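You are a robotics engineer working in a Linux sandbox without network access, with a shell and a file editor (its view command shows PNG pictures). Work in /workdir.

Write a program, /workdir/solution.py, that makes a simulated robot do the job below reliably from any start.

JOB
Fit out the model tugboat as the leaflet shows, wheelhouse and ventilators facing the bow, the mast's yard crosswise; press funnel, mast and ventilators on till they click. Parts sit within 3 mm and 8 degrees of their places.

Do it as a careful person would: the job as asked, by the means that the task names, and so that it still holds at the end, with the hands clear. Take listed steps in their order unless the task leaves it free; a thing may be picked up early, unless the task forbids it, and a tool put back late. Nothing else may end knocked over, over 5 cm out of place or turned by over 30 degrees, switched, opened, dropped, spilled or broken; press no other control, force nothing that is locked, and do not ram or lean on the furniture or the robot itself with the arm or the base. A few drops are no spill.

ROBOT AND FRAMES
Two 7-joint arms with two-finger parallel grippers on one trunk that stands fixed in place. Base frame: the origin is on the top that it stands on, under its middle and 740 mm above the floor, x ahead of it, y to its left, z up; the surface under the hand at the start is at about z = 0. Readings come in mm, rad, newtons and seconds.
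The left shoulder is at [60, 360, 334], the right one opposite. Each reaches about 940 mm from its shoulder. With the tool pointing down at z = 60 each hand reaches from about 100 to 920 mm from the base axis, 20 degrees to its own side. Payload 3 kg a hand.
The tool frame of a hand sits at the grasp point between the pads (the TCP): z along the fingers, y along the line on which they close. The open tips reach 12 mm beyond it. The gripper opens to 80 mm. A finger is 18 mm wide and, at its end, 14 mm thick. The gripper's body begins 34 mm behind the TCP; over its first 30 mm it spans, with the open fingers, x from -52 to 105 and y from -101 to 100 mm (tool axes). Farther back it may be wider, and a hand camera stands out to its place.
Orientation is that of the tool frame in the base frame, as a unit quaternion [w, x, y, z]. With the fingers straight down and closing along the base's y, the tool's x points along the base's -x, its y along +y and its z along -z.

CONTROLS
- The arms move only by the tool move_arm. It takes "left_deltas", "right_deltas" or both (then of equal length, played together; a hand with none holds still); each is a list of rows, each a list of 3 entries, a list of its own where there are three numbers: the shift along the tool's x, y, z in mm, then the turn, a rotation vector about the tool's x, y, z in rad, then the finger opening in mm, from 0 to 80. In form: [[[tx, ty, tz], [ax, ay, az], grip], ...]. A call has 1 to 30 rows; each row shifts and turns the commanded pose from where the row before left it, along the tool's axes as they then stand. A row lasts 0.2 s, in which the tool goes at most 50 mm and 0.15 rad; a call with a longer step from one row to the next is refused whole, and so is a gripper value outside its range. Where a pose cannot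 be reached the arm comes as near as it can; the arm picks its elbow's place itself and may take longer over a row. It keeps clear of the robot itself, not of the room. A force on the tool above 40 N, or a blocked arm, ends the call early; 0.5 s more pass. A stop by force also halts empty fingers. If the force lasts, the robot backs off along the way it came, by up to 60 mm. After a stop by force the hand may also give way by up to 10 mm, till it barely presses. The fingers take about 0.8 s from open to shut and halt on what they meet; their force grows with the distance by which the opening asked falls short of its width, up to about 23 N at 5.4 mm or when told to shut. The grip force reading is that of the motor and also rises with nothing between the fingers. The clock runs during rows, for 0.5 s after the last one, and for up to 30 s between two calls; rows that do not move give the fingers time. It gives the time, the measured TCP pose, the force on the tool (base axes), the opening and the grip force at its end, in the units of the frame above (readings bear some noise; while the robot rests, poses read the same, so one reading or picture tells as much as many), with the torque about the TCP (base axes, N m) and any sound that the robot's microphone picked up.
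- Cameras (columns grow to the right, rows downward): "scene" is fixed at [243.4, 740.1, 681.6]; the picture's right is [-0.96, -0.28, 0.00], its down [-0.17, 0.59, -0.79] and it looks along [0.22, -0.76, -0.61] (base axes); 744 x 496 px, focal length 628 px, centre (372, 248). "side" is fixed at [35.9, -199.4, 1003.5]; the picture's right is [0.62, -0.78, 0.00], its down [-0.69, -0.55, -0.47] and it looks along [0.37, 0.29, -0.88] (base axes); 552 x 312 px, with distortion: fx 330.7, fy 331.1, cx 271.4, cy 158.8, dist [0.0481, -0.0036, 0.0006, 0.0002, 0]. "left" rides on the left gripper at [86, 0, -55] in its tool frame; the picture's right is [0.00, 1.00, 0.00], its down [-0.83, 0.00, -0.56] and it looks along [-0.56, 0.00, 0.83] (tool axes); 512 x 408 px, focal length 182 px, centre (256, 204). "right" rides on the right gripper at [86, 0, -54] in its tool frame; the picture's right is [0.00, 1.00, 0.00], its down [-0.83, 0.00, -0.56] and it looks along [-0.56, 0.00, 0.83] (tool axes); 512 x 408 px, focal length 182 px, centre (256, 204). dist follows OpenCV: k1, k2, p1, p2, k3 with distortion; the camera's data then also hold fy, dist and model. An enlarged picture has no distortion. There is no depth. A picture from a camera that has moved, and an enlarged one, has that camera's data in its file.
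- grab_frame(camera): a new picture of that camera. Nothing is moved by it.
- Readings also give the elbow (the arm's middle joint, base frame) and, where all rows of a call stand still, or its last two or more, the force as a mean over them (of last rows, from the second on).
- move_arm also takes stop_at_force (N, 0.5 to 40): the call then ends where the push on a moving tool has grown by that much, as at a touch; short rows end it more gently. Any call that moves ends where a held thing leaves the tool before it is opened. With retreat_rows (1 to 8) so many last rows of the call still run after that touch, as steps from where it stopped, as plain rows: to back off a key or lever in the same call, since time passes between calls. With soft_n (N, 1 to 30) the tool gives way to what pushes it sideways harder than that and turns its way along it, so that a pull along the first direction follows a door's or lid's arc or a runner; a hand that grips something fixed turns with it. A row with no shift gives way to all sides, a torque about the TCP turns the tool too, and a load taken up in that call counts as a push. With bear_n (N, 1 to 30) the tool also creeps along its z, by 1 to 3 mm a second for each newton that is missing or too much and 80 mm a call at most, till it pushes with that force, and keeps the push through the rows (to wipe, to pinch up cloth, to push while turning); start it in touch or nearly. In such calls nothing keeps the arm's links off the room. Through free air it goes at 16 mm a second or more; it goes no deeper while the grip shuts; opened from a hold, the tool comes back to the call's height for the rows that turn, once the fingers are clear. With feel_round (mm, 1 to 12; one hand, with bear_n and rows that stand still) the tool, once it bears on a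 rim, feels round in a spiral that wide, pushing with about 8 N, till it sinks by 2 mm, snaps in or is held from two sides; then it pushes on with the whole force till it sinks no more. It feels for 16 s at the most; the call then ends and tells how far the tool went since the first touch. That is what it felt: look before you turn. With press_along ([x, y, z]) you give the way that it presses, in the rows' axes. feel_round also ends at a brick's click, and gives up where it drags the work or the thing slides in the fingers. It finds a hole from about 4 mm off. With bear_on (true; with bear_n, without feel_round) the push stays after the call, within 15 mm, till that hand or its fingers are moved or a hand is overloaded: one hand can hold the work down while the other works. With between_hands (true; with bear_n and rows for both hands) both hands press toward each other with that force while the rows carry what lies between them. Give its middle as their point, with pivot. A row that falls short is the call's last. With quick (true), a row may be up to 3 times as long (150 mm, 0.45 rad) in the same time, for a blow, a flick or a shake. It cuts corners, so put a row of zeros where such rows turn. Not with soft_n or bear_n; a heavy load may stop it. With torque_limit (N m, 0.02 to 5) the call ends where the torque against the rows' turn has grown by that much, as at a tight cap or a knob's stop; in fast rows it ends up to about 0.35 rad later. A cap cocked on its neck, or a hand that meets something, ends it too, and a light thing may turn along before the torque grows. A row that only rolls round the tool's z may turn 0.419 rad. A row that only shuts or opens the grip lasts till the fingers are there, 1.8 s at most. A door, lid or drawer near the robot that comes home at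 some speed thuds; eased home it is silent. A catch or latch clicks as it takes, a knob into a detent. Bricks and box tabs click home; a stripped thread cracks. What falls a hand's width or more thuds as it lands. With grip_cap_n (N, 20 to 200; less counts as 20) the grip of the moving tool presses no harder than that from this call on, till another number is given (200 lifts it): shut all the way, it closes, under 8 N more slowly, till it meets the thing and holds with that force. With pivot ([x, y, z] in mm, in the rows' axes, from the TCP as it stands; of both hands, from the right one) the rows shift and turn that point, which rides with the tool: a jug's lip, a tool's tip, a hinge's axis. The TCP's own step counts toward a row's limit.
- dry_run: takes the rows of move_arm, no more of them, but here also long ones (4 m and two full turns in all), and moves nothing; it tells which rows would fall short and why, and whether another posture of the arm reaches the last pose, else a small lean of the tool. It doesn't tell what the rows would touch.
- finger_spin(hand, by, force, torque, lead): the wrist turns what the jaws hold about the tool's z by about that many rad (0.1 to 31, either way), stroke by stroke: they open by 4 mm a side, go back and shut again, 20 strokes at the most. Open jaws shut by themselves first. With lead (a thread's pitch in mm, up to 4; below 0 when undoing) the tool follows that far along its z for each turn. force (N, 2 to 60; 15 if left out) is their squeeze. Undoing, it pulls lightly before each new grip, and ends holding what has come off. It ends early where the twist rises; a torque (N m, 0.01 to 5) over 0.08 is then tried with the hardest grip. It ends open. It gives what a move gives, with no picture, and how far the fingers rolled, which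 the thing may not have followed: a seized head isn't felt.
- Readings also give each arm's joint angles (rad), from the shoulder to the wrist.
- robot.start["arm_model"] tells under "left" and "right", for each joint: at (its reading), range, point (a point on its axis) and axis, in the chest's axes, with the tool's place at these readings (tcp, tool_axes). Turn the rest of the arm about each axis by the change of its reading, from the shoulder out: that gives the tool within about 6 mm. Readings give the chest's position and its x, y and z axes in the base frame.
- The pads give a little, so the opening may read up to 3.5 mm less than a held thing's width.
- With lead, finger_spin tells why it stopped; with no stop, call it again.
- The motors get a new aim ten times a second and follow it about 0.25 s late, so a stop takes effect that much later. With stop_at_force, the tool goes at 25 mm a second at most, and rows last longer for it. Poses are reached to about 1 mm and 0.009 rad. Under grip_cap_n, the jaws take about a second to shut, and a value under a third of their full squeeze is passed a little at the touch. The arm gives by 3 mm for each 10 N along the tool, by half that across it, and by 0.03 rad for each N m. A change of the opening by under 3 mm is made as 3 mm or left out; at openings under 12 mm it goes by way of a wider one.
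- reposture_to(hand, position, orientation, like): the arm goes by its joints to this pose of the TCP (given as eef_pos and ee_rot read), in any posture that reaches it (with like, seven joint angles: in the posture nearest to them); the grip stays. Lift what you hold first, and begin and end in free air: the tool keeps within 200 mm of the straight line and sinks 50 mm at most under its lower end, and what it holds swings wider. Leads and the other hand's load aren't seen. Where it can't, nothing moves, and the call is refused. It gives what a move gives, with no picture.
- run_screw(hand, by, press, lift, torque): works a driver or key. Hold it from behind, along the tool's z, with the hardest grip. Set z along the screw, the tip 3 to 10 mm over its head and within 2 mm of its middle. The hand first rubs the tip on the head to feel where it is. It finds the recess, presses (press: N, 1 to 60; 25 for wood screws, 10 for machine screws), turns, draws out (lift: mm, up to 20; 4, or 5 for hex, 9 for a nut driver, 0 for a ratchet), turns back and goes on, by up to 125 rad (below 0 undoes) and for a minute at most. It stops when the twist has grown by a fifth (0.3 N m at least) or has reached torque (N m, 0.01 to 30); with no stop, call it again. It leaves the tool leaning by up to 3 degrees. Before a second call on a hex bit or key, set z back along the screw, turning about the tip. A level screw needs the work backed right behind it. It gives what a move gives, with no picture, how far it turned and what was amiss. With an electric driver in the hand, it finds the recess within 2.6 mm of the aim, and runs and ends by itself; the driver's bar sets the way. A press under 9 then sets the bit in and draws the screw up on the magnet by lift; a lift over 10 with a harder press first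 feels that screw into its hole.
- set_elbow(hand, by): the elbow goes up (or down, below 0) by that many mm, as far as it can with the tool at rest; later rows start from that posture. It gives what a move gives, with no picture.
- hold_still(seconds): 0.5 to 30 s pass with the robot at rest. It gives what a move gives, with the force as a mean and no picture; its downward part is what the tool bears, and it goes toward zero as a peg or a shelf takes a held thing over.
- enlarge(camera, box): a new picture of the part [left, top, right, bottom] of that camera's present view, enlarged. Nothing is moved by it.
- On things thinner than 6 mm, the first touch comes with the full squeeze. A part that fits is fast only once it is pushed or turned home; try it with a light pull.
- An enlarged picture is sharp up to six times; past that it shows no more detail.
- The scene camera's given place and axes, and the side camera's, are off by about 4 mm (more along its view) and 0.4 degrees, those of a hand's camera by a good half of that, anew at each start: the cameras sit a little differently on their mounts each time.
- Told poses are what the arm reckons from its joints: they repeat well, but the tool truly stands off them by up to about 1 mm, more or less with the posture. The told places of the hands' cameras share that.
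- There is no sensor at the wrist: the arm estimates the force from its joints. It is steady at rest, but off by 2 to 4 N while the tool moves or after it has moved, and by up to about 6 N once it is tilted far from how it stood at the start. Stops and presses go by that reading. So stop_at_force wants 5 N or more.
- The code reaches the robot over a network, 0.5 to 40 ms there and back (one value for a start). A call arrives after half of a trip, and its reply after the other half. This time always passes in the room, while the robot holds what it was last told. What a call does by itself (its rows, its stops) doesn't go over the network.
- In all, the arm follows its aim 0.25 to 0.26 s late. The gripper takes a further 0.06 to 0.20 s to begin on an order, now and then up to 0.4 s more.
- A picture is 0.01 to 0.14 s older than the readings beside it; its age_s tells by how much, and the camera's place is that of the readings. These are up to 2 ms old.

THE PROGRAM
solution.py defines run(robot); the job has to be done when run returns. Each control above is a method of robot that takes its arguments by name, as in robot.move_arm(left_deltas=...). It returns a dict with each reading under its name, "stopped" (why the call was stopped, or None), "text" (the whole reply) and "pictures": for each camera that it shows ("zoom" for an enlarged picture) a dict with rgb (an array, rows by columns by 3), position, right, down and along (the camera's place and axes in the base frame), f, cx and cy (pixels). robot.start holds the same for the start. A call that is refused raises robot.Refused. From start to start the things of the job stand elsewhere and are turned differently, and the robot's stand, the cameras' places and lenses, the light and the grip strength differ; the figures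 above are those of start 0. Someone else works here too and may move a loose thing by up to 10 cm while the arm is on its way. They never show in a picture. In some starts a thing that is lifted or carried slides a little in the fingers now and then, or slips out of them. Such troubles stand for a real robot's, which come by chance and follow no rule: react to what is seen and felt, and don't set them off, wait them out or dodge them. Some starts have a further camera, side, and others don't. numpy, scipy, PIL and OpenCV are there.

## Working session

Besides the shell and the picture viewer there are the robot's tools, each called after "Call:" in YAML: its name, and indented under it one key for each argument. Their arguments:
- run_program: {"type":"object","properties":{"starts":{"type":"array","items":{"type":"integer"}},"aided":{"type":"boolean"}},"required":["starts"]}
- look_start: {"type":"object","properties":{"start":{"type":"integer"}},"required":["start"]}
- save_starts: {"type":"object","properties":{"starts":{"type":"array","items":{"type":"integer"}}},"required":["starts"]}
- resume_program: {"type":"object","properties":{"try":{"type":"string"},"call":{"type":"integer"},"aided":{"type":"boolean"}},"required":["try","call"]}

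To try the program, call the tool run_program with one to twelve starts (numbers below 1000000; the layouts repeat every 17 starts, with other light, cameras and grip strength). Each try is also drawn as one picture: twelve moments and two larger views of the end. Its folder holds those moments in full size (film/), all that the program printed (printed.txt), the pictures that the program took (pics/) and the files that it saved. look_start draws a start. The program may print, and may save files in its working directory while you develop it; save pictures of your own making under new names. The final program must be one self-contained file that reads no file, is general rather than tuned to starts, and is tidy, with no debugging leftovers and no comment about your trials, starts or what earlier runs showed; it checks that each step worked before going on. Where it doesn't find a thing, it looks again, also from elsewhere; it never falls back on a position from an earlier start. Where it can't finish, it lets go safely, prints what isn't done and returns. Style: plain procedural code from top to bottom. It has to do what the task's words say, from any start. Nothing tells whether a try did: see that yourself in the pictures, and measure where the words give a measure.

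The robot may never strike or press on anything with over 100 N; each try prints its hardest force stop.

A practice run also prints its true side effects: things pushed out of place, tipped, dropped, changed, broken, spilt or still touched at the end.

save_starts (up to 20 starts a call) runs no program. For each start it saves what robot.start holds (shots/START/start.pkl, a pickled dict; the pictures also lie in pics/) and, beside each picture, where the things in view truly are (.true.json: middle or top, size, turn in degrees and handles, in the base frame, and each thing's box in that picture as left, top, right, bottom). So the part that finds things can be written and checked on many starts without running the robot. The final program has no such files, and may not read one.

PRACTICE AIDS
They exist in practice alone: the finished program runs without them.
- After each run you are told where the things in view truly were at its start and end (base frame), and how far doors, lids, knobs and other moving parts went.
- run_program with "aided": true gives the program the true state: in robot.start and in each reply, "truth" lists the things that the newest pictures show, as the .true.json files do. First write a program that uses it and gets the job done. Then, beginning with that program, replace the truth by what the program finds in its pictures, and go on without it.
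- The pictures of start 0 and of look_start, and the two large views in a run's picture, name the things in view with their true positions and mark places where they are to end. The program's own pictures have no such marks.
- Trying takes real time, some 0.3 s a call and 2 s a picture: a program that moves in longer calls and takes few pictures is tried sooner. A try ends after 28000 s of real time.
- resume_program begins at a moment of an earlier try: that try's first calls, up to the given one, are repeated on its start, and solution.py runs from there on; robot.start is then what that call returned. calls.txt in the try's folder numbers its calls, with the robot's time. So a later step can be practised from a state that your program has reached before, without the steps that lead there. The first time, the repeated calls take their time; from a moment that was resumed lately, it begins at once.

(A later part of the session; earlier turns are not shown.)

```bash
cd /workdir; cat src/70_plan.py
```

```text
# ---------------------------------------------------------------- choosing how to take a part and where to put it

# How each part can be held: the closing direction (None round the upright axis), the width, the middle and a cost.
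GRIPS = dict(deckhouse=[(Y, 52, (0, 0, 12), 0), (Y, 52, (22, 0, 12), 0.5), (Y, 52, (-22, 0, 12), 0.5), (Z, 26, (14, 0, 13), 1),
                        (None, 10, (-8, 0, 30.5), 2)],
             wheelhouse=[(Y, 40, (0, 0, 20), 0), (X, 34, (0, 0, 20), 0.3), (Z, 38.5, (0, 14, 19.2), 1), (Z, 38.5, (0, -14, 19.2), 1)],
             winch=[(Y, 34, (0, 0, 19), 0), (X, 16, (0, 0, 20.6), 1)],
             lifeboat=[(X, 24, (0, 0, 23), 0), (X, 24, (0, 5, 23), 0.2), (X, 24, (0, -5, 23), 0.2), (Y, 60, (0, 0, 23), 3)],
             funnel=[(None, 28, (0, 0, 36), 0), (None, 28, (0, 0, 48), 0.2), (None, 28, (0, 0, 26), 0.4), (Z, 68, (0, 0, 34), 3)],
             vent=[(None, 13, (0, 0, 10.5), 0), (None, 13, (0, 0, 12), 0.1), (Y, 18, (3, 0, 28), 0.6), (Z, 38, (2, 0, 19), 1)],
             mast=[(None, 12.5, (0, 0, 26), 0), (None, 12.5, (0, 0, 32), 0.3), (None, 7, (0, 0, 50), 1), (None, 6, (0, 0, 76), 5)])
TRIED = []  # the tool poses in which a hand has gone for a part
FAIR = 4  # the cost up to which a move is good enough
RELEASE = 4.5  # how much wider than a part the fingers open to let it go
DEEP, SHALLOW = (1, 4, 6, 7.5, 9), (10, 11, 12, 13.2, 14.5)  # how far the grasp point may stay short of a part's middle


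def seats(name):
    """The poses in which a part may end, leaving out those that another part has taken."""
    carrier, places, turns = SEATS[kind_of(name)]
    poses = [PLACES[carrier] @ shift(*place) @ turn(Z, angle) for place in places for angle in turns]
    return [pose for pose in poses if all(np.linalg.norm((pose - other)[:3, 3]) > 8 for _, other in things(name, "hull", "deckhouse"))]


def stands(name):
    """For each side that a part can rest on, the present one first, poses on free spots where it can be taken anew."""
    kind = kind_of(name)
    reach = BOARD_HALF - SHAPES[kind]["radius"] * 0.8
    spots = carry(PLACES["board"], [(x, y, BOARD_HEIGHT) for x in np.linspace(-reach[0], 0, 6) for y in np.linspace(-0.7, 0.7, 15) * reach[1]])
    free = cKDTree(scene(name)[1][:, :2]).query(spots[:, :2])[0] - SHAPES[kind]["radius"]
    inside = (BOARD_HALF - np.abs(carry(inverse(PLACES["board"]), spots)[:, :2])).min(1)
    merit = np.minimum(free, np.minimum(1.7 * inside, 70)) - 0.1 * np.linalg.norm(spots[:, :2] - (320, 0), axis=1)
    merit -= 30 * (np.linalg.norm(spots - carry(PLACES[name], bulk(kind)), axis=1) < 45)
    first = spots[merit.argmax()]
    second = spots[(merit - 99 * (np.linalg.norm(spots - first, axis=1) < 80)).argmax()]
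    alike = [[(angle_between((rest @ turn(Z, angle))[2, :3], PLACES[name][2, :3]), rest @ turn(Z, angle)) for angle in SEATS[kind][2]]
             for rest in RESTS[kind]]
    rests = [rest for _, rest in sorted((min(poses, key=first_of) for poses in alike), key=first_of)]
    groups = [[shift(*spot) @ turn(Z, heading) @ rest for spot in (first, second) for heading in range(0, 360, 30)] for rest in rests]
    if kind == "vent":  # too short to be stood up on the board, as the hand would touch it
        groups[1:] = [[PLACES["hull"] @ shift(-101, y, 0) @ turn(Z, heading) for y in (0, 20) for heading in range(0, 360, 30)]]
    return groups


def grasps(kind, pose, shortfalls=DEEP):
    """Ways to hold a part that lies in a pose: the cost, the width and the tool's poses in its frame, deepest first."""
    up = pose[2, :3]
    for closing, width, middle, cost in GRIPS[kind]:
        if closing is not None:
            closings = [closing]
        elif abs(up[2]) < 0.7:
            closings = [carry(turn(Z, angle), unit(np.cross(up, Z))) for angle in (0, -7, 7, -14, 14)]
        else:
            closings = [carry(turn(Z, angle), Y) for angle in range(0, 180, 15)]
        for across in [s * c for c in closings for s in SIDES if abs(c @ up) < 0.4]:
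            for pitch in np.arange(-55, 56, 5 if abs(up[2]) < 0.7 else 11):
                ahead = carry(turn(across, pitch), unit((up @ across) * across - up))
                axes = np.c_[np.cross(across, ahead), across, ahead]
                yield (cost + 0.3 * (pitch / 45) ** 2 + 3 * (across @ up) ** 2, width,
                       [frame(axes, middle - short * ahead) for short in shortfalls])


def times_tried(tool):
    """How often a hand has gone for a part in a like pose; the very same slant counts more."""
    return sum(1 + 0.5 * (angle_between(tool[:3, 2], old[:3, 2]) < 8) for old in TRIED
               if np.linalg.norm((tool - old)[:3, 3]) < 9 and abs(tool[:3, 1] @ old[:3, 1]) > 0.9)


def view_cost(tool):
    """A cost for a tool pose that leans far over or has its camera low."""
    return (angle_between(tool[:3, 2], -Z) / 75) ** 2 + max(0, 1 - (tool[2, :3] @ CAMERA) / 50) ** 2


def reach_cost(tool):
    """A cost for a tool pose that puts the wrist too near to or too far from both shoulders."""
    spans = [np.linalg.norm(carry(tool, (0, 0, -190)) - ARMS[hand]["point"][1]) for hand in HANDS]
    return 0.1 * min(max(320 - span, span - 740, 0) for span in spans)


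def peg_cost(tool, width):
    """A cost for a tool pose in which the fingers open near the pegs of the aft deck, where they could rest on one."""
    pegs = carry(PLACES["hull"], [(x, 9 * s, 4) for x in (-122, -80) for s in SIDES])
    return 0.5 * max(0, 8 - distances(hand_body(width + 14), carry(inverse(tool), pegs)).min())


def blindness(name, pose, goal, grasp):
    """A cost for other things that come between the camera and a part as it is taken and as it nears its goal."""
    kind = kind_of(name)
    moments = ((pose, 30, 5), (shift(0, 0, 18) @ goal, 0, 5), (goal, 0, 8 if kind in CLICKING else 1))
    return sum(weight * covered(kind, place, place @ grasp @ shift(0, 0, -back), things(name)).sum() for place, back, weight in moments)


def room_to_put(tool, width, surroundings):
    """How far the hand stays off other things as it comes down with a part, lets go and draws back."""
    gap = clearance(hand_body(width + RELEASE, 50), tool, surroundings, 5) + 0.5
    for rise in (8, 16, 30):
        gap = clearance(hand_body(width - 1), shift(0, 0, rise) @ tool, surroundings, gap) if gap > 0 else gap
    return gap


def best_opening(kind, pose, grasp, width, surroundings):
    """The widest useful opening for a grasp and how far the hand then stays off everything on its way in or out."""
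    surroundings = surroundings[0], np.r_[carry(pose, SHAPES[kind]["dots"]), surroundings[1]]
    openings = [min(80, width + extra) for extra in (14, 8, 5)]
    options = [(opening, clearance(hand_body(opening, 70), pose @ grasp, surroundings, (opening - width) / 3)) for opening in openings]
    return max(options, key=lambda option: option[1])


def room_to_take(kind, pose, grasp, width, surroundings):
    """Like best_opening, but with no room at all where the part is not between the fingers."""
    if clearance(hand_body(width + 3), pose @ grasp, (surroundings[0], carry(pose, SHAPES[kind]["dots"])), 1) < 0.6:
        return width, 0
    return best_opening(kind, pose, grasp, width, surroundings)


def choices(name, pose, goals, surroundings, shortfalls):
    """Yields the moves of a part to the goals that keep the hand clear at both ends, the likely best first."""
    kind, pairs, taking = kind_of(name), [], {}
    for index, (cost, width, depths) in enumerate(grasps(kind, pose, shortfalls)):
        cost += 2 * times_tried(pose @ depths[2]) + reach_cost(pose @ depths[2])
        pairs += [(cost + view_cost(goal @ depths[0]) + (kind == "vent" and peg_cost(goal @ depths[1], width)), index, width, depths, goal)
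                  for goal in goals if goal[2, :3] @ depths[0][:3, 2] < -0.05]
    for cost, index, width, depths, goal in sorted(pairs, key=lambda pair: pair[0]):
        options = []
        for depth, grasp in enumerate(depths):
            if (index, depth) not in taking:
                taking[index, depth] = room_to_take(kind, pose, grasp, width, surroundings)
            opening, first = taking[index, depth]
            second = room_to_put(goal @ grasp, width, surroundings) if first > 0.6 else 0
            if second > 0.4:
                options.append(dict(cost=cost + 0.03 * depth ** 2 + 0.6 / first + 0.6 / second, grasp=grasp, width=width, opening=opening, goal=goal))
                if min(first, second) > 3:
                    break
        if options:
            move = min(options, key=lambda option: option["cost"])
            beside = clearance(hand_body(move["opening"], 70), shift(0, 0, 3.5) @ pose @ move["grasp"], surroundings, 4)
            yield dict(move, cost=move["cost"] + 0.5 * (4 - beside) + blindness(name, pose, goal, move["grasp"]))


def way_in(tool):
    """The poses that the hand passes to take a part, ending with the one that it comes from."""
    return [tool, shift(0, 0, 60) @ tool, tool @ shift(0, 0, -70)]


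def way_down(tool):
    """The poses that the hand passes to put a part down, ending with the one that it comes from."""
    return [tool, tool @ shift(0, 0, -50), shift(0, 0, 50) @ tool]


def plan(name, pose, goals, slack=0, shortfalls=DEEP):
    """The best move of a part from a pose to one of the goals, with the hand that makes it; None if there is none.

    With slack, the part may be let go that far above the goal.
    """
    surroundings, found = scene(name), []
    raised = [shift(0, 0, slack) @ goal for goal in goals]
    moves = choices(name, pose, raised, scene_for_hand(name), shortfalls)
    for _ in range(8):
        batch = list(islice(moves, 30))
        for hand in HANDS if batch else ():
            costs = postures_for(hand, [way_down(move["goal"] @ move["grasp"]) for move in batch], surroundings)[1]
            left = [dict(move, hand=hand, cost=move["cost"] + cost) for move, cost in zip(batch, costs) if np.isfinite(cost)]
            if left:
                postures, costs = postures_for(hand, [way_in(pose @ move["grasp"]) for move in left], surroundings)
                found += [dict(move, posture=posture, cost=move["cost"] + cost, goal=shift(0, 0, -slack) @ move["goal"])
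                          for move, posture, cost in zip(left, postures, costs) if np.isfinite(cost)]
        if any(move["cost"] < FAIR for move in found):
            break
    return min(found, key=lambda move: move["cost"], default=None)


def cost_onward(name, pose, stands_between):
    """What it costs to take a part from a pose to its seat, directly or else by way of one of the stands."""
    for goals, slack, extra in ((seats(name), 0, 0), (stands_between, 3, FAIR + 1)):
        move = plan(name, pose, goals, slack)
        if move:
            return move["cost"] + extra
    return 100


def next_move(name, attempt):
    """The move that takes a part to its seat, or else to a spot from where it can better be taken there."""
    kind, pose = kind_of(name), PLACES[name]
    direct = plan(name, pose, seats(name))
    if direct and direct["cost"] < FAIR + 1 + 2 * attempt:
        return dict(direct, final=True)
    options, groups = [(direct["cost"], dict(direct, final=True))] if direct else [], stands(name)
    for goals in groups[attempt % len(groups):] + groups[:attempt % len(groups)]:
        for _ in range(5):
            move = plan(name, pose, goals, 3)
            if not move:
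                break
            onward = cost_onward(name, move["goal"], groups[1] if kind == "vent" and move["goal"][2, 3] < DECK_HEIGHT / 2 else [])
            turned = angle_between(move["goal"][2, :3], pose[2, :3]) > 45
            options.append((max(move["cost"], onward) + 1.5 - (turned and onward > 99), dict(move, final=False)))
            if max(move["cost"] - 3, onward) < FAIR:
                return min(options, key=first_of)[1]
            goals = [goal for goal in goals if gap_between(kind, goal, move["goal"]) > SHAPES[kind]["radius"] / 2]
    return min(options, key=first_of, default=(0, None))[1]


def fingertip_poses(spot):
    """Tool poses in which the shut fingers rest on a spot, each with a cost."""
    tips, surroundings = np.concatenate([points for _, points in finger_pieces(0)]), scene_for_hand()
    for tilt in (0, 15, -15, 30, -30, 44):
        for heading in range(0, 360, 30):
            rot = turn(Z, heading) @ turn(Y, tilt) @ DOWN
            points = carry(rot, tips)
            tool = shift(*spot - points[points[:, 2] < points[:, 2].min() + 0.5].mean(0)) @ rot
            if reach_cost(tool) < 4 and clearance(hand_body(0, 70), shift(0, 0, 2.5) @ tool, surroundings, 2) > 1.5:
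                yield tool, abs(tilt) / 30


def pushed(kind, pose, contact, step):
    """The poses that a part slides through as a finger that touches it at a point goes on by a step."""
    for point in contact + np.outer(np.arange(6) / 6, step):
        lever = (point - carry(pose, bulk(kind))) * (1, 1, 0)
        spin = np.cross(lever, step / 6) / (lever @ lever + SHAPES[kind]["radius"] ** 2 / 4)
        pose = nudged(pose, np.r_[step / 6, spin], point)
        yield pose


def ways_to_push(name):
    """For a part that cannot be taken where it lies: ways of the fingertips that push it into the open, and their costs."""
    kind, pose, target = kind_of(name), PLACES[name], carry(PLACES["board"], (-105, 0, 0)) * (1, 0, 0)
    shape, obstacles, surroundings = SHAPES[kind], scene(name), scene_for_hand(name)
    skin, pushes, ways, costs = carry(pose, shape["skin"]), [], [], []
    for along, across in (turn(Z, angle)[:3, :2].T for angle in range(0, 360, 15)):
        for lane in np.quantile(skin @ across, (0.1, 0.5, 0.9)):
            contact = min(skin[np.abs(skin @ across - lane) < 9], key=lambda point: point @ along, default=skin[0])
            for length in (25, 70):
                path = list(pushed(kind, pose, contact, length * along))
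                if all(clearance(shape, shift(0, 0, 5) @ place, obstacles, 1) > -2 for place in path):
                    count = sum(room_to_take(kind, path[-1], depths[3], width, surroundings)[1] > 1
                                for _, width, depths in list(grasps(kind, path[-1]))[::7] if reach_cost(path[-1] @ depths[3]) < 1)
                    cost = 12 / (count + 1) + np.linalg.norm(carry(path[-1], bulk(kind)) - target) / 25
                    spot = floor_under(contact - 18 * along)
                    spot[2] = max(spot[2], floor_under(contact + length * along)[2])
                    pushes.append((cost, spot, (length + 7) * along))
    for cost, spot, step in sorted(pushes, key=first_of):
        for tool, lean in fingertip_poses(spot) if len(ways) < 200 else ():
            if all(clearance(hand_body(0, 70), shift(*part * step + 2.5 * Z) @ tool, surroundings, 2) > 1.5 for part in (0.25, 0.5, 0.75, 1)):
                ways.append([shift(*step) @ tool, tool, tool @ shift(0, 0, -70)])
                costs.append(cost + 2 * times_tried(tool) + 2 * lean + 5 * abs(tool[:3, 2] @ unit(step)))  # a sloping face wedges the part
    return ways, np.array(costs)
```

```bash
cd /workdir; cat src/80_handle.py; cat src/50_arms.py
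```

```text
# ---------------------------------------------------------------- taking a part and putting it on

FORCES = (14, 19, 24, 30)  # the pushes in N that are tried till a part clicks


def home_in(robot, hand, goal):
    """Moves the tool to a pose near by, and again by what it fell short; False if it meets something."""
    for _ in range(3):
        if glide(robot, hand, goal, 5, stop_at_force=10):
            return False
        if np.linalg.norm((tool_pose(hand) - goal)[:3, 3]) < 0.35:
            break
    note("home_in", inverse(goal) @ tool_pose(hand))  #DEV
    return True


def match_in_hand(kind, held, view, reaches, slack):
    """Fits a part between the pads to a view; returns a score from 0 to 1 and its pose in the tool frame."""
    shape, (fingers, tool) = SHAPES[kind], view["hands"][0]
    freedom = leeway((slack, 0.4, slack), np.array((2, 4, 2)) * slack + 1, tool)
    pose, share = fit(shape, tool @ held, [view], riders(kind, tool @ held), reaches, freedom, 0.001)
    held = inverse(tool) @ pose
    pads = distances(fingers, carry(held, shape["skin"]))[:, [0, 3]].min(0)
    return share * agreement(kind, pose, [view]) ** 0.15 / (1 + ((np.abs(pads + 0.5) / 5) ** 4).sum()), held


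def slides(kind, held, count):
    """Poses that a part may have slid or turned into between the pads."""
    spins = 25 if kind in ("vent", "mast") else 4
    for x, z, swung, spun in np.random.normal(size=(count, 4)) * (6, 6, 12, spins) * (np.random.random((count, 4)) < 0.6):
        yield shift(x, 0, z) @ turn(Y, swung) @ held @ turn(Z, spun)


def worth(kind, score, slid, held, view):
    """What a match in a new pose counts against the old pose: less for a long way, or for putting edges out of sight."""
    shape = SHAPES[kind]
    new, old = (1 + shape["length"][visible_edges(shape, view["tool"] @ pose, view, [])].sum() for pose in (slid, held))
    return score * np.clip(new / old, 0.8, 1) ** 0.7 - 0.03 - 0.007 * gap_between(kind, held, slid)


def find_in_hand(kind, held, view):
    """The best match of a part that may have slid in the fingers."""
    merit, held = best = match_in_hand(kind, held, view, (2, 1.5, 1, 0.6), 0.6)
    for _ in range(5):
        starts = [start for pose in (held, best[1]) for start in slides(kind, pose, 4 if best[0] > 0.75 else 16)]
        rough = [match_in_hand(kind, start, view, (4, 3, 2, 1), 2) for start in starts]
        slid = match_in_hand(kind, max(rough, key=lambda match: worth(kind, *match, held, view))[1], view, (1.5, 1, 0.6), 1)
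        if worth(kind, *slid, held, view) > merit:
            merit, best = worth(kind, *slid, held, view) + 0.01, slid
        elif best[0] > 0.65:
            break
    return best


def look_in_hand(robot, hand, name):
    """Notes how a part sits between the fingers now, unless the boat hides it; returns how sure that is and how far it has slid."""
    kind, before = kind_of(name), LOAD[name]
    shares = covered(kind, tool_pose(hand) @ before, tool_pose(hand), things(name))
    if shares.sum() > 0.6:
        note("in hand hidden", shares)  #DEV
        return 1, 0
    for margin in (10, 22, 10):
        last = LOAD[name]
        view = look(robot, hand, surround(SHAPES[kind], tool_pose(hand) @ last, margin))
        view["hands"] += [other for other, share in zip(things(name), shares) if share]
        score, LOAD[name] = find_in_hand(kind, last, view)
        note("in hand", name, score, gap_between(kind, last, LOAD[name]), inverse(last) @ LOAD[name], LOAD[name])  #DEV
        show(name + "_hand", [view], [(SHAPES[kind], view["tool"] @ LOAD[name])])  #DEV
        if score > 0.55 and gap_between(kind, last, LOAD[name]) < 5:
            break
    return score, gap_between(kind, before, LOAD[name])


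def sits_firm(robot, hand, name):
    """Whether a part is seen to sit between the fingers as it did before."""
    score, slid = look_in_hand(robot, hand, name)
    return score > 0.45 and slid < 3.5


def look_before_taking(robot, hand, name):
    """Notes the pose of a part as this hand sees it; returns the view."""
    kind, last = kind_of(name), PLACES[name]
    view = look(robot, hand, surround(SHAPES[kind], last, 20))
    pose, share = refit(SHAPES[kind], last, [view], things(name), leeway((3, 3, 0), (0, 0, 2)), AROUND)
    note("before taking", share, agreement(kind, pose, [view], things(name)), inverse(last) @ pose)  #DEV
    show(name + "_take", [view], things())  #DEV
    if share < (0.45 if agreement(kind, pose, [view], things(name)) > 0.2 else 0.7) or gap_between(kind, last, pose) > 8:
        raise Setback("it is no longer there")
    PLACES[name] = pose
    return view


def reach_round(robot, hand, goal, opening):
    """Brings the fingers down round a part with that opening; False if they meet something well short of the goal."""
    if home_in(robot, hand, goal @ shift(0, 0, -28)):
        set_grip(robot, hand, opening)
        if not glide(robot, hand, goal, 2, stop_at_force=TOUCH):
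            return True
    glide(robot, hand, tool_pose(hand) @ shift(0, 0, -1))
    return (inverse(tool_pose(hand)) @ goal)[2, 3] < 4


def take(robot, name, move):
    """Picks a part up, looking at it again on the way."""
    hand, grasp, shape = move["hand"], move["grasp"], SHAPES[kind_of(name)]
    TRIED.append(PLACES[name] @ grasp)
    set_grip(robot, hand, move["opening"])
    if not travel(robot, hand, move["posture"]):
        raise Setback("the arm does not get there")
    views = [look_before_taking(robot, hand, name)]
    if glide(robot, hand, PLACES[name] @ grasp @ shift(0, 0, -30), 4, stop_at_force=TOUCH):
        raise Setback("the fingers met something")
    views.append(look(robot, hand, surround(shape, PLACES[name], 8)))
    pose, share = fit(shape, PLACES[name], views, things(name), (2, 1.5, 1, 0.6), leeway((1, 1, 0.5), 1.5), 0.2)
    note("near", name, share, inverse(PLACES[name]) @ pose)  #DEV
    show(name + "_near", views[-1:], [(shape, pose)], things(name))  #DEV
    if min(share, fit(shape, pose, views[1:], things(name), (0.6,), leeway(0.3, 0.3), 0.2)[1]) < 0.35:
        raise Setback("it is no longer there")
    PLACES[name] = pose
    narrower = (opening for opening in np.arange(move["width"] + 4, move["opening"])
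                if distances(hand_body(opening, 70), carry(inverse(grasp), shape["dots"])).min() > 1.7)
    if not (reach_round(robot, hand, pose @ grasp, move["opening"]) or reach_round(robot, hand, pose @ grasp, next(narrower, move["opening"]))):
        raise Setback("the fingers met something")
    off = inverse(PLACES[name] @ grasp) @ tool_pose(hand)
    note("grasp off", off)  #DEV
    show(name + "_open", [look(robot, hand, surround(shape, pose, 8))], [(shape, pose)], things(name))  #DEV
    set_grip(robot, hand, 0)
    if not -5 < NOW[hand + "_finger_gap"] - move["width"] < 7:
        set_grip(robot, hand, move["opening"])
        raise Setback("it is not between the fingers as it should be")
    LOAD[name] = inverse(grasp @ shift(off[0, 3], 0, off[2, 3]) @ turn(Y, np.degrees(rotvec(off[:3, :3])[1])))
    glide(robot, hand, shift(0, 0, 60) @ tool_pose(hand), 8)
    look_in_hand(robot, hand, name)


def open_edges(hand, tool, name, seat):
    """The points on a carrier's edges near a seat that the camera sees past the held part."""
    carrier = carrier_of(name)
    shape, others = SHAPES[carrier], things(name, carrier) + [(SHAPES[kind_of(name)], tool @ LOAD[name])]
    points = shape["edge"][visible_edges(shape, PLACES[carrier], view_from(hand, tool), others)]
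    away = np.linalg.norm(points - seat[:3, 3], axis=1)
    return points[(away < 75) | (away.argsort().argsort() < 100)]


def look_at_seat(robot, hand, name, seat, views):
    """Adds a view of what a part is to go on, as far as the part leaves it open, and notes where that is."""
    points = carry(PLACES[carrier_of(name)], open_edges(hand, tool_pose(hand), name, seat))
    view = look(robot, hand, np.r_[points - 8, points + 8] if len(points) else None)
    held = view["tool"] @ LOAD[name]
    views.append(dict(view, hands=view["hands"] + [(SHAPES[kind_of(name)], held)] + riders(name, held)))
    if not find_carrier(carrier_of(name), name, views, AROUND[:1] if views[1:] else AROUND):
        FITTED.pop(carrier_of(name), None)
        raise Setback("the boat is not as it was seen")


def can_glide(hand, goal, margin):
    """Whether the arm can take the tool straight to a pose near by."""
    tools, surroundings = np.array([shift(*part * (goal - tool_pose(hand))[:3, 3]) @ tool_pose(hand) for part in (0.5, 1)]), scene(*LOAD)
    postures, reached = solve(hand, tools, np.tile(posture_of(hand), (2, 1)), 14)
    return (reached.all() and np.isfinite(strain(hand, postures)).all() and arm_clearance(hand, postures, surroundings).min() > 15
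            and all(tool_clearance(hand, tool, surroundings, margin) >= margin for tool in tools))


def line_up(robot, hand, name, seat):
    """From above a seat, looks at the boat and brings the held part just over its pegs; False if it slides or touches."""
    above, views = tool_pose(hand), []
    asides = [shift(*carry(turn(Z, angle), (60, 0, 10))) @ above for angle in range(0, 360, 45)]
    asides.sort(key=lambda tool: -(np.linalg.norm(open_edges(hand, tool, name, seat) - seat[:3, 3], axis=1) < 90).sum())
    for aside in islice((tool for tool in asides if can_glide(hand, tool, 12)), 1):
        glide(robot, hand, aside, 15)
        look_at_seat(robot, hand, name, seat, views)
        glide(robot, hand, above, 15)
    for rise in (18, 12):
        if not sits_firm(robot, hand, name):
            return False
        look_at_seat(robot, hand, name, seat, views)
        if not home_in(robot, hand, shift(0, 0, rise) @ PLACES[carrier_of(name)] @ seat @ inverse(LOAD[name])):
            return False
    return True


def push_down(robot, hand, name, force, **options):
    """Presses straight down on a part with a force, unless it has clicked home, and eases off again."""
    if name not in CLICKED:
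        rows, down = [[[0, 0, 0], [0, 0, 0], ARMS[hand]["grip"]]] * 12, -tool_pose(hand)[2, :3]
        stopped = act(robot.move_arm, **{hand + "_deltas": rows}, bear_n=force, press_along=down.tolist(), **options)
        if not stopped:  # the arm's aim stays as far below the tool as the arm has given way
            glide(robot, hand, shift(0, 0, force * (0.23 + 0.25 * down[2] ** 2)) @ tool_pose(hand))


def height_over(hand, goal):
    return (tool_pose(hand) - goal)[2, 3]


def press_on(robot, hand, name, seat):
    """Lowers the held part onto its pegs and presses it home; False if it stays up on them or has turned."""
    goal = seat @ inverse(LOAD[name])
    PRESSED.add(name)
    glide(robot, hand, shift(0, 0, -2) @ goal, 1.5, stop_at_force=TOUCH)
    note("down", (tool_pose(hand) - goal)[:3, 3])  #DEV
    if name not in CLICKED and not (sits_firm(robot, hand, name) and misfit(name, tool_pose(hand) @ LOAD[name])[1] < 5):
        return False
    if 1.5 < height_over(hand, goal) < 7:
        push_down(robot, hand, name, 14)
    if height_over(hand, goal) > 4:
        push_down(robot, hand, name, 10, feel_round=3)
    for force in FORCES if kind_of(name) in CLICKING else ():
        if -3 < height_over(hand, goal) < 4:
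            push_down(robot, hand, name, force)
    look_in_hand(robot, hand, name)
    note("pressed", name in CLICKED, (tool_pose(hand) - goal)[:3, 3], inverse(seat) @ tool_pose(hand) @ LOAD[name])  #DEV
    return name in CLICKED or height_over(hand, seat @ inverse(LOAD[name])) < 3.5


def held_width(hand):
    return round(NOW[hand + "_finger_gap"] + 1)


def let_go(robot, hand, name, pose, height):
    """Opens the fingers round a part that now rests in a pose, rises to a height if the hand sank lower, and draws back."""
    LOAD.pop(name)
    note_place(name, pose)
    raised = shift(0, 0, max(1, height - tool_pose(hand)[2, 3])) @ tool_pose(hand)
    set_grip(robot, hand, best_opening(kind_of(name), pose, inverse(pose) @ raised, held_width(hand), scene(name))[0])
    glide(robot, hand, raised, 5)
    draw_back(robot, hand, 50)


def carry_over(robot, hand, name, goals, slack):
    """Takes the held part over the first of the goals that leaves room for the hand, give or take slack; returns that goal."""
    surroundings = scene(name)
    usable = [goal for goal in goals if room_to_put(shift(0, 0, slack) @ goal @ inverse(LOAD[name]), held_width(hand), surroundings) > 0]
    if not usable:
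        raise Setback("it has slid too far in the fingers")
    ways = [way_down(goal @ inverse(LOAD[name])) for goal in usable[:40]]
    way = travel_to_best(robot, ways, 3.0 * (np.arange(len(ways)) > 0) + [view_cost(way[0]) for way in ways], [hand])[1]
    return way[0] @ LOAD[name]


def put_on(robot, hand, name, goal):
    """Carries the held part to its seat and puts it on."""
    carrier = carrier_of(name)
    seat = inverse(PLACES[carrier]) @ goal
    for _ in range(4):
        goal = carry_over(robot, hand, name, [PLACES[carrier] @ seat] + seats(name), 1.2)
        seat = inverse(PLACES[carrier]) @ goal
        if line_up(robot, hand, name, seat) and press_on(robot, hand, name, PLACES[carrier] @ seat):
            goal = PLACES[carrier] @ seat
            return let_go(robot, hand, name, goal, (goal @ inverse(LOAD[name]))[2, 3])
        glide(robot, hand, shift(0, 0, 35) @ tool_pose(hand), 3, stop_at_force=BUMP)
        look_in_hand(robot, hand, name)
    raise Setback("it does not go on")


def put_down(robot, hand, name, poses, slack=4):
    """Carries the held part to one of the poses in which it can rest and sets it down, from slack above at the most."""
    for _ in range(3):
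        pose = carry_over(robot, hand, name, poses, slack)
        if look_in_hand(robot, hand, name)[1] < 3.5:
            break
    goal = pose @ inverse(LOAD[name])
    if not glide(robot, hand, shift(0, 0, 10) @ goal, 8, stop_at_force=TOUCH):
        glide(robot, hand, shift(0, 0, -3) @ goal, 1.5, stop_at_force=6)
        glide(robot, hand, shift(0, 0, -1.2) @ tool_pose(hand))  # the fingers then sink from under any overhang as they open
    let_go(robot, hand, name, pose, goal[2, 3] + slack)


def reach_with_tips(robot, name, ways, costs):
    """Brings the shut fingers down by the best of some ways; returns the hand and the way, as this hand sees it."""
    for hand in HANDS:
        opening = ARMS[hand]["grip"]
        set_grip(robot, hand, 0)
        if holding(hand):
            set_grip(robot, hand, max(opening, 30))
            raise Setback("the fingers are not clear")
    hand, way = travel_to_best(robot, ways, costs)
    TRIED.append(way[-2])
    last = PLACES[name]
    look_before_taking(robot, hand, name)
    way = [shift(*(PLACES[name] - last)[:3, 3]) @ tool for tool in way]
    if not glide(robot, hand, shift(0, 0, 5) @ way[-2], 3, stop_at_force=TOUCH):
        glide(robot, hand, shift(0, 0, -2) @ way[-2], 1, stop_at_force=5)
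    return hand, way


def press_from_above(robot, name):
    """Presses a part that stands on its peg home with the fingertips."""
    tools = list(fingertip_poses(carry(PLACES[name], (0, 0, SHAPES[kind_of(name)]["corners"][:, 2].max()))))
    PRESSED.add(name)
    hand, way = reach_with_tips(robot, name, [[tool, tool @ shift(0, 0, -70)] for tool, _ in tools], np.array([3 * cost for _, cost in tools]))
    for force in FORCES if -1.8 < height_over(hand, way[0]) < 4 else ():
        push_down(robot, hand, name, force)
    glide(robot, hand, shift(0, 0, 5) @ way[0])
    glide(robot, hand, way[1], 8)


def push_aside(robot, name):
    """Pushes a part into the open with the fingertips just above the ground."""
    hand, (end, start, _) = reach_with_tips(robot, name, *ways_to_push(name))
    step = (end - start)[:3, 3]
    note("push", name, start, step, height_over(hand, start))  #DEV
    if height_over(hand, start) < 3.5:
        glide(robot, hand, shift(0, 0, 1.5 if NOW["stopped"] else 5) @ tool_pose(hand))
        glide(robot, hand, shift(*step) @ tool_pose(hand), 3, stop_at_force=BUMP)
        glide(robot, hand, shift(*-5 * unit(step)) @ tool_pose(hand))
        PLACES[name] = shift(*0.6 * step) @ PLACES[name]
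    draw_back(robot, hand, 70)
# ---------------------------------------------------------------- the arms

HANDS = ("left", "right")
ARMS = {}  # the joints and the camera of each arm
NOW = {}  # the latest readings
DOWN = turn(Y, 180)
LINK_RADIUS = 62
PARKING, PARKING_RISE = np.array([305, 410, 530]), 150
CAMERA = np.array([86, 0, -55])  # about where a camera sits in the tool frame


def learn_joints(hand):
    chest, told = frame(np.transpose(NOW["chest axes"]), NOW["chest position"]), NOW["arm_model"][hand]
    low, high = np.transpose(told["range"])
    return dict(at=np.array(told["at"]), low=low, high=high, point=carry(chest, told["point"]),
                axis=unit(told["axis"]) @ chest[:3, :3].T, tool=chest @ frame(np.transpose(told["tool_axes"]), told["tcp"]),
                failed=[])


def tool_pose(hand):
    return frame(Rotation.from_quat(np.roll(NOW[hand + "_ee_rot"], -1)).as_matrix(), NOW[hand + "_eef_pos"])


def posture_of(hand):
    return np.array(NOW[hand + "_joint angles"], float)


def forward(hand, postures):
    """Tool poses, joint places and joint axes for rows of joint angles."""
    arm, places, axes = ARMS[hand], [], []
    moved = np.tile(np.eye(4), (len(postures), 1, 1))
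    for point, axis, angle in zip(arm["point"], arm["axis"], (postures - arm["at"]).T):
        places.append(moved[:, :3, :3] @ point + moved[:, :3, 3])
        axes.append(moved[:, :3, :3] @ axis)
        moved[:, :3, :3] = moved[:, :3, :3] @ Rotation.from_rotvec(np.outer(angle, axis)).as_matrix()
        moved[:, :3, 3] = places[-1] - moved[:, :3, :3] @ point
    return moved @ arm["tool"], np.stack(places, 1), np.stack(axes, 1)


def solve(hand, goals, seeds, rounds=36):
    """Joint angles near the seeds that put the tool on the goals, and whether they do."""
    arm, postures = ARMS[hand], np.array(seeds, float)
    for left in range(rounds, 0, -1):
        tools, places, axes = forward(hand, postures)
        error = np.c_[(goals[:, :3, 3] - tools[:, :3, 3]) / 300, rotvec(goals[:, :3, :3] @ tools[:, :3, :3].transpose(0, 2, 1))]
        slopes = np.concatenate([np.cross(axes, tools[:, None, :3, 3] - places) / 300, axes], 2)
        drift = 0.3 * (np.clip(postures, arm["low"] + 0.5, arm["high"] - 0.5) - postures)
        drift[:, 2] += 0.3 * (seeds[:, 2] - postures[:, 2])
        drift *= left > 8
        square = slopes.transpose(0, 2, 1) @ slopes + 1e-3 * np.eye(6)
        step = drift + (slopes @ np.linalg.solve(square, (error - (drift[:, None] @ slopes)[:, 0])[..., None]))[..., 0]
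        postures = np.clip(postures + step / np.maximum(1, np.abs(step).max(1, keepdims=True) / 0.4), arm["low"], arm["high"])
    return postures, np.linalg.norm(error, axis=1) < 3e-3


def link_balls(hand, postures):
    """The middles of balls that cover an arm from its elbow to its wrist."""
    tools, places, axes = forward(hand, postures)
    balls = [places[:, joint] + 60 * s * axes[:, joint] for joint in (3, 5) for s in SIDES]
    balls += [places[:, 3] + part * (places[:, 5] - places[:, 3]) for part in np.linspace(0, 1, 6)]
    return np.stack(balls + [tools[:, :3, 3] - back * tools[:, :3, 2] for back in (170, 230)], 1)


def arm_clearance(hand, postures, surroundings):
    """How far the links stay off the room and the things in it."""
    balls = link_balls(hand, postures)
    walls, dots = surroundings
    gaps = np.minimum(distances(walls, balls.reshape(-1, 3)).min(1), cKDTree(dots[::5]).query(balls.reshape(-1, 3))[0])
    return gaps.reshape(balls.shape[:2]).min(1) - LINK_RADIUS


def parking(hand):
    return shift(*PARKING * (1, 1 if hand == "left" else -1, 1)) @ DOWN


def near_other_hand(hand, postures):
    """Whether the links come near to where the other hand waits."""
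    offsets = link_balls(hand, postures) - parking(HANDS[hand == "left"])[:3, 3]
    return np.linalg.norm(np.minimum(offsets, (np.inf, np.inf, 0)), axis=2).min(1) < 190


def crowding(hand, tools):
    """A cost for tool poses that bring a hand near the column of the other arm."""
    corners = hand_body(80)["corners"] @ tools[:, :2, :3].transpose(0, 2, 1) + tools[:, None, :2, 3]
    return 0.05 * np.clip(175 - np.linalg.norm(corners - ARMS[HANDS[hand == "left"]]["point"][0, :2], axis=2).min(1), 0, None)


def strain(hand, postures):
    """How awkward postures are: near a joint's end, stretched out, or with a straight wrist or a low elbow."""
    arm = ARMS[hand]
    spare = np.minimum(postures - arm["low"], arm["high"] - postures)
    spare[:, 3] = np.minimum(spare[:, 3] + 0.05, postures[:, 3] - 0.55)
    spare[:, 5] = np.minimum(spare[:, 5], postures[:, 5] - 0.1)
    cost = 12 * (np.clip(0.45 - spare, 0, 1) ** 2).sum(1) + 0.5 * postures[:, 2] ** 2 + 0.08 * postures[:, 4] ** 2
    return np.where(spare.min(1) > 0.03, cost + 40 * np.clip(0.13 - spare.min(1), 0, 1), np.inf)


def postures_for(hand, ways, surroundings):
    """For ways of a few near tool poses each, the best posture at each way's last pose, and its cost."""
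    ways = np.asarray(ways)
    seeds = np.array([(-0.8 * elbow, 0.3, elbow, 2.0, wrist, 1.2, roll) for elbow, wrist in
                      ((0, 0), (0, 1.4), (0, -1.4), (0.7, -1), (-0.7, 1), (0.7, 1), (-0.7, -1)) for roll in (-2.6, -0.8, 1.0)])
    postures = np.tile(seeds, (len(ways), 1))
    goals = np.repeat(ways, len(seeds), 0)
    outward = goals[:, 0, :2, 3] - 190 * goals[:, 0, :2, 2] - ARMS[hand]["point"][0, :2]
    postures[:, 0] += np.arctan2(outward[:, 1], outward[:, 0]) * ARMS[hand]["axis"][0, 2]
    costs = np.zeros(len(goals))
    for k in range(ways.shape[1]):
        alive = np.isfinite(costs)
        if alive.any():
            postures[alive], reached = solve(hand, goals[alive, k], postures[alive], 14 if k else 36)
            gaps = arm_clearance(hand, postures[alive], surroundings)
            cost = strain(hand, postures[alive]) + 0.25 * np.clip(26 - gaps, 0, None)
            free = reached & (gaps > 10) & ~near_other_hand(hand, postures[alive])
            costs[alive] = np.maximum(costs[alive], np.where(free, cost, np.inf))
    costs += 0.04 * np.abs(postures - posture_of(hand)).max(1) + np.repeat(crowding(hand, ways[:, -1]), len(seeds))
    for failed in ARMS[hand]["failed"]:
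        costs += 5 * (np.abs(postures - failed).max(1) < 0.4)
    best = costs.reshape(len(ways), -1).argmin(1) + len(seeds) * np.arange(len(ways))
    return postures[best], costs[best]
```

```bash
cd /workdir; ls; ls -d */029* 2>/dev/null; ls tries 2>/dev/null | tail -30; sed -n 1,264p src/40_find.py | grep -n "TABLE_HALF" ; grep -n "TABLE_HALF" src/*.py
```

```text
__pycache__
build.sh
dev
pics
runs
shots
solution.py
src
start0
runs/029_start139
runs/029_start140
runs/029_start142
runs/029_start143
runs/029_start144
runs/029_start145
runs/029_start146
runs/029_start147
runs/029_start148
runs/029_start149
runs/029_start150
runs/029_start151
208:    on_table = (np.abs(carry(inverse(PLACES["board"]), coarse)[..., :2]) < TABLE_HALF).all(2)
src/25_room.py:3:BOARD_HALF, TABLE_HALF = np.array([140, 275]), np.array([395, 625])
src/40_find.py:208:    on_table = (np.abs(carry(inverse(PLACES["board"]), coarse)[..., :2]) < TABLE_HALF).all(2)
```

```bash
cd /workdir/runs/029_start149; ls; ls pics | wc -l; sed -n 1,140p calls.txt | cut -c1-150 | awk 'NR>=60'; cat printed.txt | head
```

```text
calls.txt
film
film.png
pics
printed.txt
solution.py
1262
60 67.2 s move_arm
61 68.5 s move_arm
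62 70.9 s reposture_to
63 73.0 s reposture_to
64 74.5 s reposture_to
65 76.8 s reposture_to
66 77.5 s move_arm
67 77.5 s enlarge
68 78.9 s move_arm
69 78.9 s enlarge
70 86.2 s reposture_to
71 87.8 s reposture_to
72 90.0 s reposture_to
73 90.8 s move_arm
74 92.1 s move_arm
75 93.5 s move_arm
76 95.0 s reposture_to
77 96.5 s reposture_to
78 98.6 s reposture_to
79 99.8 s reposture_to
80 101.3 s move_arm
81 101.4 s enlarge
82 102.7 s move_arm
83 102.7 s enlarge
84 107.6 s reposture_to
85 108.3 s move_arm
86 108.3 s enlarge
87 110.2 s move_arm
88 110.2 s enlarge
89 115.7 s reposture_to
90 117.8 s reposture_to
91 119.3 s reposture_to
92 121.6 s reposture_to
93 122.3 s move_arm
94 123.6 s move_arm
95 125.0 s move_arm
96 126.4 s reposture_to
97 128.5 s reposture_to
98 130.6 s reposture_to
99 131.4 s move_arm
100 131.4 s enlarge
101 132.8 s move_arm
102 132.8 s enlarge
103 138.0 s reposture_to
104 139.4 s reposture_to
105 140.7 s reposture_to
106 141.5 s move_arm
107 142.8 s move_arm
108 144.2 s move_arm
109 146.5 s reposture_to
110 148.2 s reposture_to
111 149.9 s reposture_to
112 150.6 s move_arm
113 150.6 s enlarge
114 152.0 s move_arm
115 152.0 s enlarge
116 158.4 s reposture_to
117 159.9 s reposture_to
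118 161.4 s reposture_to
119 162.9 s move_arm
120 164.3 s move_arm
121 165.6 s move_arm
122 167.1 s reposture_to
123 168.4 s reposture_to
124 169.9 s reposture_to
125 171.3 s reposture_to
126 172.0 s move_arm
127 172.1 s enlarge
128 173.4 s move_arm
129 173.4 s enlarge
130 205.3 s reposture_to
131 206.0 s move_arm
132 206.0 s enlarge
133 207.4 s move_arm
134 207.4 s enlarge
135 210.5 s reposture_to
136 211.3 s move_arm
137 211.3 s enlarge
138 212.7 s move_arm
139 212.7 s enlarge
140 219.2 s move_arm
vent 1: no arm gets there
vent 2: it has left the fingers
vent 2: the fingers met something
vent 2: the fingers met something
vent 2: the fingers met something
vent 2: the fingers met something
vent 2: the fingers met something
vent 2: the fingers met something
vent 2: the fingers met something
Not done: funnel is not in its place
```

```bash
cd /workdir; sed -n 150,264p src/40_find.py; cat dev/t122.py; cat dev/m.py
```

```text
    return distances(room(), middle[None]).min() > -3 and all(np.linalg.norm((twin - middle)[:2]) > 12 for twin in twins)


def best_of(matches):
    return max(matches, key=lambda scored: scored[0], default=(0, None))


def recognise(kind, views, place, spread, others, hints=()):
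    """The best match of a part that rests near a place, as (score from 0 to 1, pose)."""
    shape, starts = SHAPES[kind], list(hints)
    views = sorted((view for view in views if room_round(view, place) > 0),
                   key=lambda view: -view["f"] / project(view, place)[1] * min(1, room_round(view, place) / shape["radius"]))
    for _, start in guesses(kind, views[0], place, spread) if views else ():
        if len(starts) < 5 + len(hints) and all(gap_between(kind, start, pose) > 0.25 * shape["radius"] for pose in starts):
            starts.append(start)
    return best_of(match(kind, start, views, others) for start in starts if views)


def polish(kind, pose, views, others):
    """Tries a part also tipped to all sides and turned about, as it may look much the same that way."""
    best, radius = match(kind, pose, views, others), SHAPES[kind]["radius"]
    for attempt in range(4):
        pose = best[1]
        top = carry(pose, SHAPES[kind]["middle"]) + (0, 0, 10)
        rivals = [nudged(pose, min(0.2, 8 / radius) * np.r_[0, 0, 0, np.cos(a), np.sin(a), 0], top) for a in np.arange(6) * np.pi / 3]
        rivals += [pose @ turn(Z, angle) for angle in (180, 15, -15, 45, -45)]
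        if attempt:
            rivals = [shift(*np.random.normal(size=2) * 3, 0) @ rival @ turn(Z, np.random.normal() * 10) for rival in rivals]
        best = best_of([best] + [match(kind, rival, views, others) for rival in rivals])
        if best[0] > 0.5 and gap_between(kind, pose, best[1]) < 1:
            break
    return best


def gap_between(kind, a, b):
    """How far the skin of a part in one pose is from itself in another, at the most."""
    points = SHAPES[kind]["skin"][:60]
    return np.linalg.norm(carry(a, points) - carry(b, points), axis=1).max()


def floor_under(point):
    """The spot on the deckhouse, the deck, the board or the table that lies under a point."""
    surfaces = [("deckhouse", (65, 26), 26)] * ("deckhouse" in FITTED) + [("hull", (161, 48), 0), ("board", BOARD_HALF, BOARD_HEIGHT)]
    for name, half, top in surfaces:
        local = carry(inverse(PLACES[name]), point)
        if (np.abs(local[:2]) < half).all() and local[2] > top - 5:
            return carry(PLACES[name], (*local[:2], top))
    return point * (1, 1, 0)


def chart(view):
    """Marks in a view the free ground, the part of it that is table, and what has neither's colour."""
    size = view["image"].shape[:2]
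    ground = on_level(view, pixels(view), BOARD_HEIGHT)
    outside = (np.abs(carry(inverse(PLACES["board"]), ground)[:, :2]) - BOARD_HALF).max(1).reshape(size)
    off_board, off_table = (np.linalg.norm(view["tint"][..., :2] - TINTS[paint][:2], axis=2) for paint in ("board", "white"))
    colour = np.minimum(np.where(outside < 4, off_board, 9), np.where(outside > -4, off_table, 9))
    coarse = ground.reshape(*size, 3)[2::4, 2::4]
    on_table = (np.abs(carry(inverse(PLACES["board"]), coarse)[..., :2]) < TABLE_HALF).all(2)
    free = on_table & ~hidden(room(), view["eye"], coarse.reshape(-1, 3) + (0, 0, 20), 2).reshape(on_table.shape)
    view["free"] = cv2.resize(free.astype(np.uint8), size[::-1])
    view["table"] = outside > 4
    view["odd"] = np.clip(colour / 0.1 - 0.3, 0, 1).astype(np.float32)


def peaks(view, hint, size):
    pixel = (view["eye"][2] - 20) / view["f"]
    hint = cv2.GaussianBlur(hint.astype(np.float32), (0, 0), size / pixel)
    for _ in range(4):
        _, strength, _, spot = cv2.minMaxLoc(hint)
        cv2.circle(hint, spot, int(25 / pixel), 0, -1)
        yield strength, on_level(view, spot, 20)[0]


def leads(kind, views, others):
    """Places where the pictures hint at a part, the likeliest first."""
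    found, places = [], []
    for view in views:
        if "odd" not in view:
            chart(view)
        free = view["free"].copy()
        for body, pose in others:
            cv2.fillConvexPoly(free, cv2.convexHull(project(view, carry(pose, body["corners"]))[0].astype(np.int32)), 0)
        free = cv2.erode(free, np.ones((7, 7)))
        for paint, size in SIGNS[kind].items():
            found += peaks(view, free * view["odd"] * likeness(view["tint"], TINTS[paint]), size)
        if "white" in SIGNS[kind]:  # on the table a white part shows only by edges that run all ways
            edges = [cv2.GaussianBlur(edge * free * view["table"], (0, 0), 9 * view["f"] / view["eye"][2])
                     for edge in edge_maps(view, 1)]
            found += peaks(view, 0.35 * np.tanh(23 * np.sort(edges, 0)[:5].mean(0)), 1)
    for strength, place in sorted(found, key=lambda lead: -lead[0]):
        if strength > 0.04 and all(np.linalg.norm(place - other) > 15 for other in places):
            places.append(place)
    return [floor_under(place) for place in places]


def search(kind, views, others):
    """Yields poses in which the pictures may show a loose part: clear ones at once, then the rest, best first."""
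    found, offered = [], []
    aboard = carry(PLACES["hull"], [(x, y, 40) for x in range(-135, 136, 30) for y in (-30, 0, 30)])
    for place in leads(kind, views, others)[:12] + [floor_under(point) for point in aboard]:
        score, pose = recognise(kind, views, place, 8 + 0.35 * SHAPES[kind]["radius"], others)
        if score > 0.25 and possible(kind, pose, others):
            found.append((score, pose))
            if score > 0.5 and is_new(kind, pose, offered):
                yield pose
    yield from (pose for _, pose in sorted(found, key=lambda scored: -scored[0]) if is_new(kind, pose, offered))


def is_new(kind, pose, known):
    """Whether a pose lies apart from the known ones; it is known from then on."""
    known.append(carry(pose, bulk(kind)))
    return all(np.linalg.norm(known[-1] - other) > 10 for other in known[:-1])


from lib import *
import json,time
from PIL import Image
NOW.update(pickle.load(open('/workdir/shots/3/start.pkl','rb')))
for h in HANDS: ARMS[h]=learn_joints(h)
PLACES['board']=shift(355,-9,0);PLACES['hull']=shift(410,-9,76)@turn(Z,90);PLACES['leaflet']=shift(615-96,-29,0)
for n,s in (('deckhouse',0),('wheelhouse',0),('funnel',0),('vent 1',0)):
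    c,p,_=SEATS[kind_of(n)];FITTED[n]=shift(*p[0]);PLACES[n]=PLACES[c]@FITTED[n]
def v(n):
    d=json.load(open(f'/workdir/runs/026_start122/pics/{n}_zoom.json'));im=np.array(Image.open(f'/workdir/runs/026_start122/pics/{n}_zoom.png').convert('RGB'))
    cam=camera_pose(d);image=cv2.GaussianBlur(im.astype(np.float32),(0,0),1);t=tints(image)
    g=np.median(t[t[...,0]<-0.15],axis=0)
    return dict(n=n,to_camera=inverse(cam),eye=cam[:3,3],f=d['f'],centre=np.array([d['cx'],d['cy']])-.5,size=np.array([512,408]),hands=[],image=image,tint=t-g)
V=[v(413),v(415)]
print(find_carrier('hull','vent 2',V,AROUND),PLACES['hull'][:3,3])
s,p=recognise('vent',V,np.array([407,-149,76.]),16,things());print(s,p)
s,p=polish('vent',p,V,things());print(s,p)
PLACES['vent 2']=p
pickle.dump(dict(PLACES),open('p122.pkl','wb'))
for D in (DEEP,SHALLOW):
    t=time.time();m=plan('vent 2',p,stands('vent 2')[0],3,D);print(m and {k:(fmt(x)) for k,x in m.items()},time.time()-t)
    if m: print(fmt(p@m['grasp']))
import sys,glob,cv2,numpy as np
sys.path.insert(0,'/workdir/dev')
from grid import tile
cols=int(sys.argv[1]);h=int(sys.argv[2]);F=[f for a in sys.argv[3:] for f in sorted(glob.glob(a))]
ims=[]
for f in F:
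    im=cv2.imread(f);im=cv2.resize(im,None,fx=h/im.shape[0],fy=h/im.shape[0],interpolation=cv2.INTER_AREA)
    cv2.putText(im,f.split('/')[-1][:-4],(2,11),0,0.38,(0,255,255),1,cv2.LINE_AA);ims.append(im)
W=max(i.shape[1] for i in ims)
if len({i.shape[1] for i in ims})>1:
    rows=[[]];lim=cols*min(i.shape[1] for i in ims)
    for i in ims:
        if sum(x.shape[1] for x in rows[-1])+i.shape[1]>lim+4: rows.append([])
        rows[-1].append(i)
    cv2.imwrite('/tmp/m.png',np.vstack([np.pad(np.hstack(r),((0,0),(0,lim+4-sum(x.shape[1] for x in r)),(0,0))) for r in rows]))
else: tile(ims,cols,'/tmp/m.png')
```

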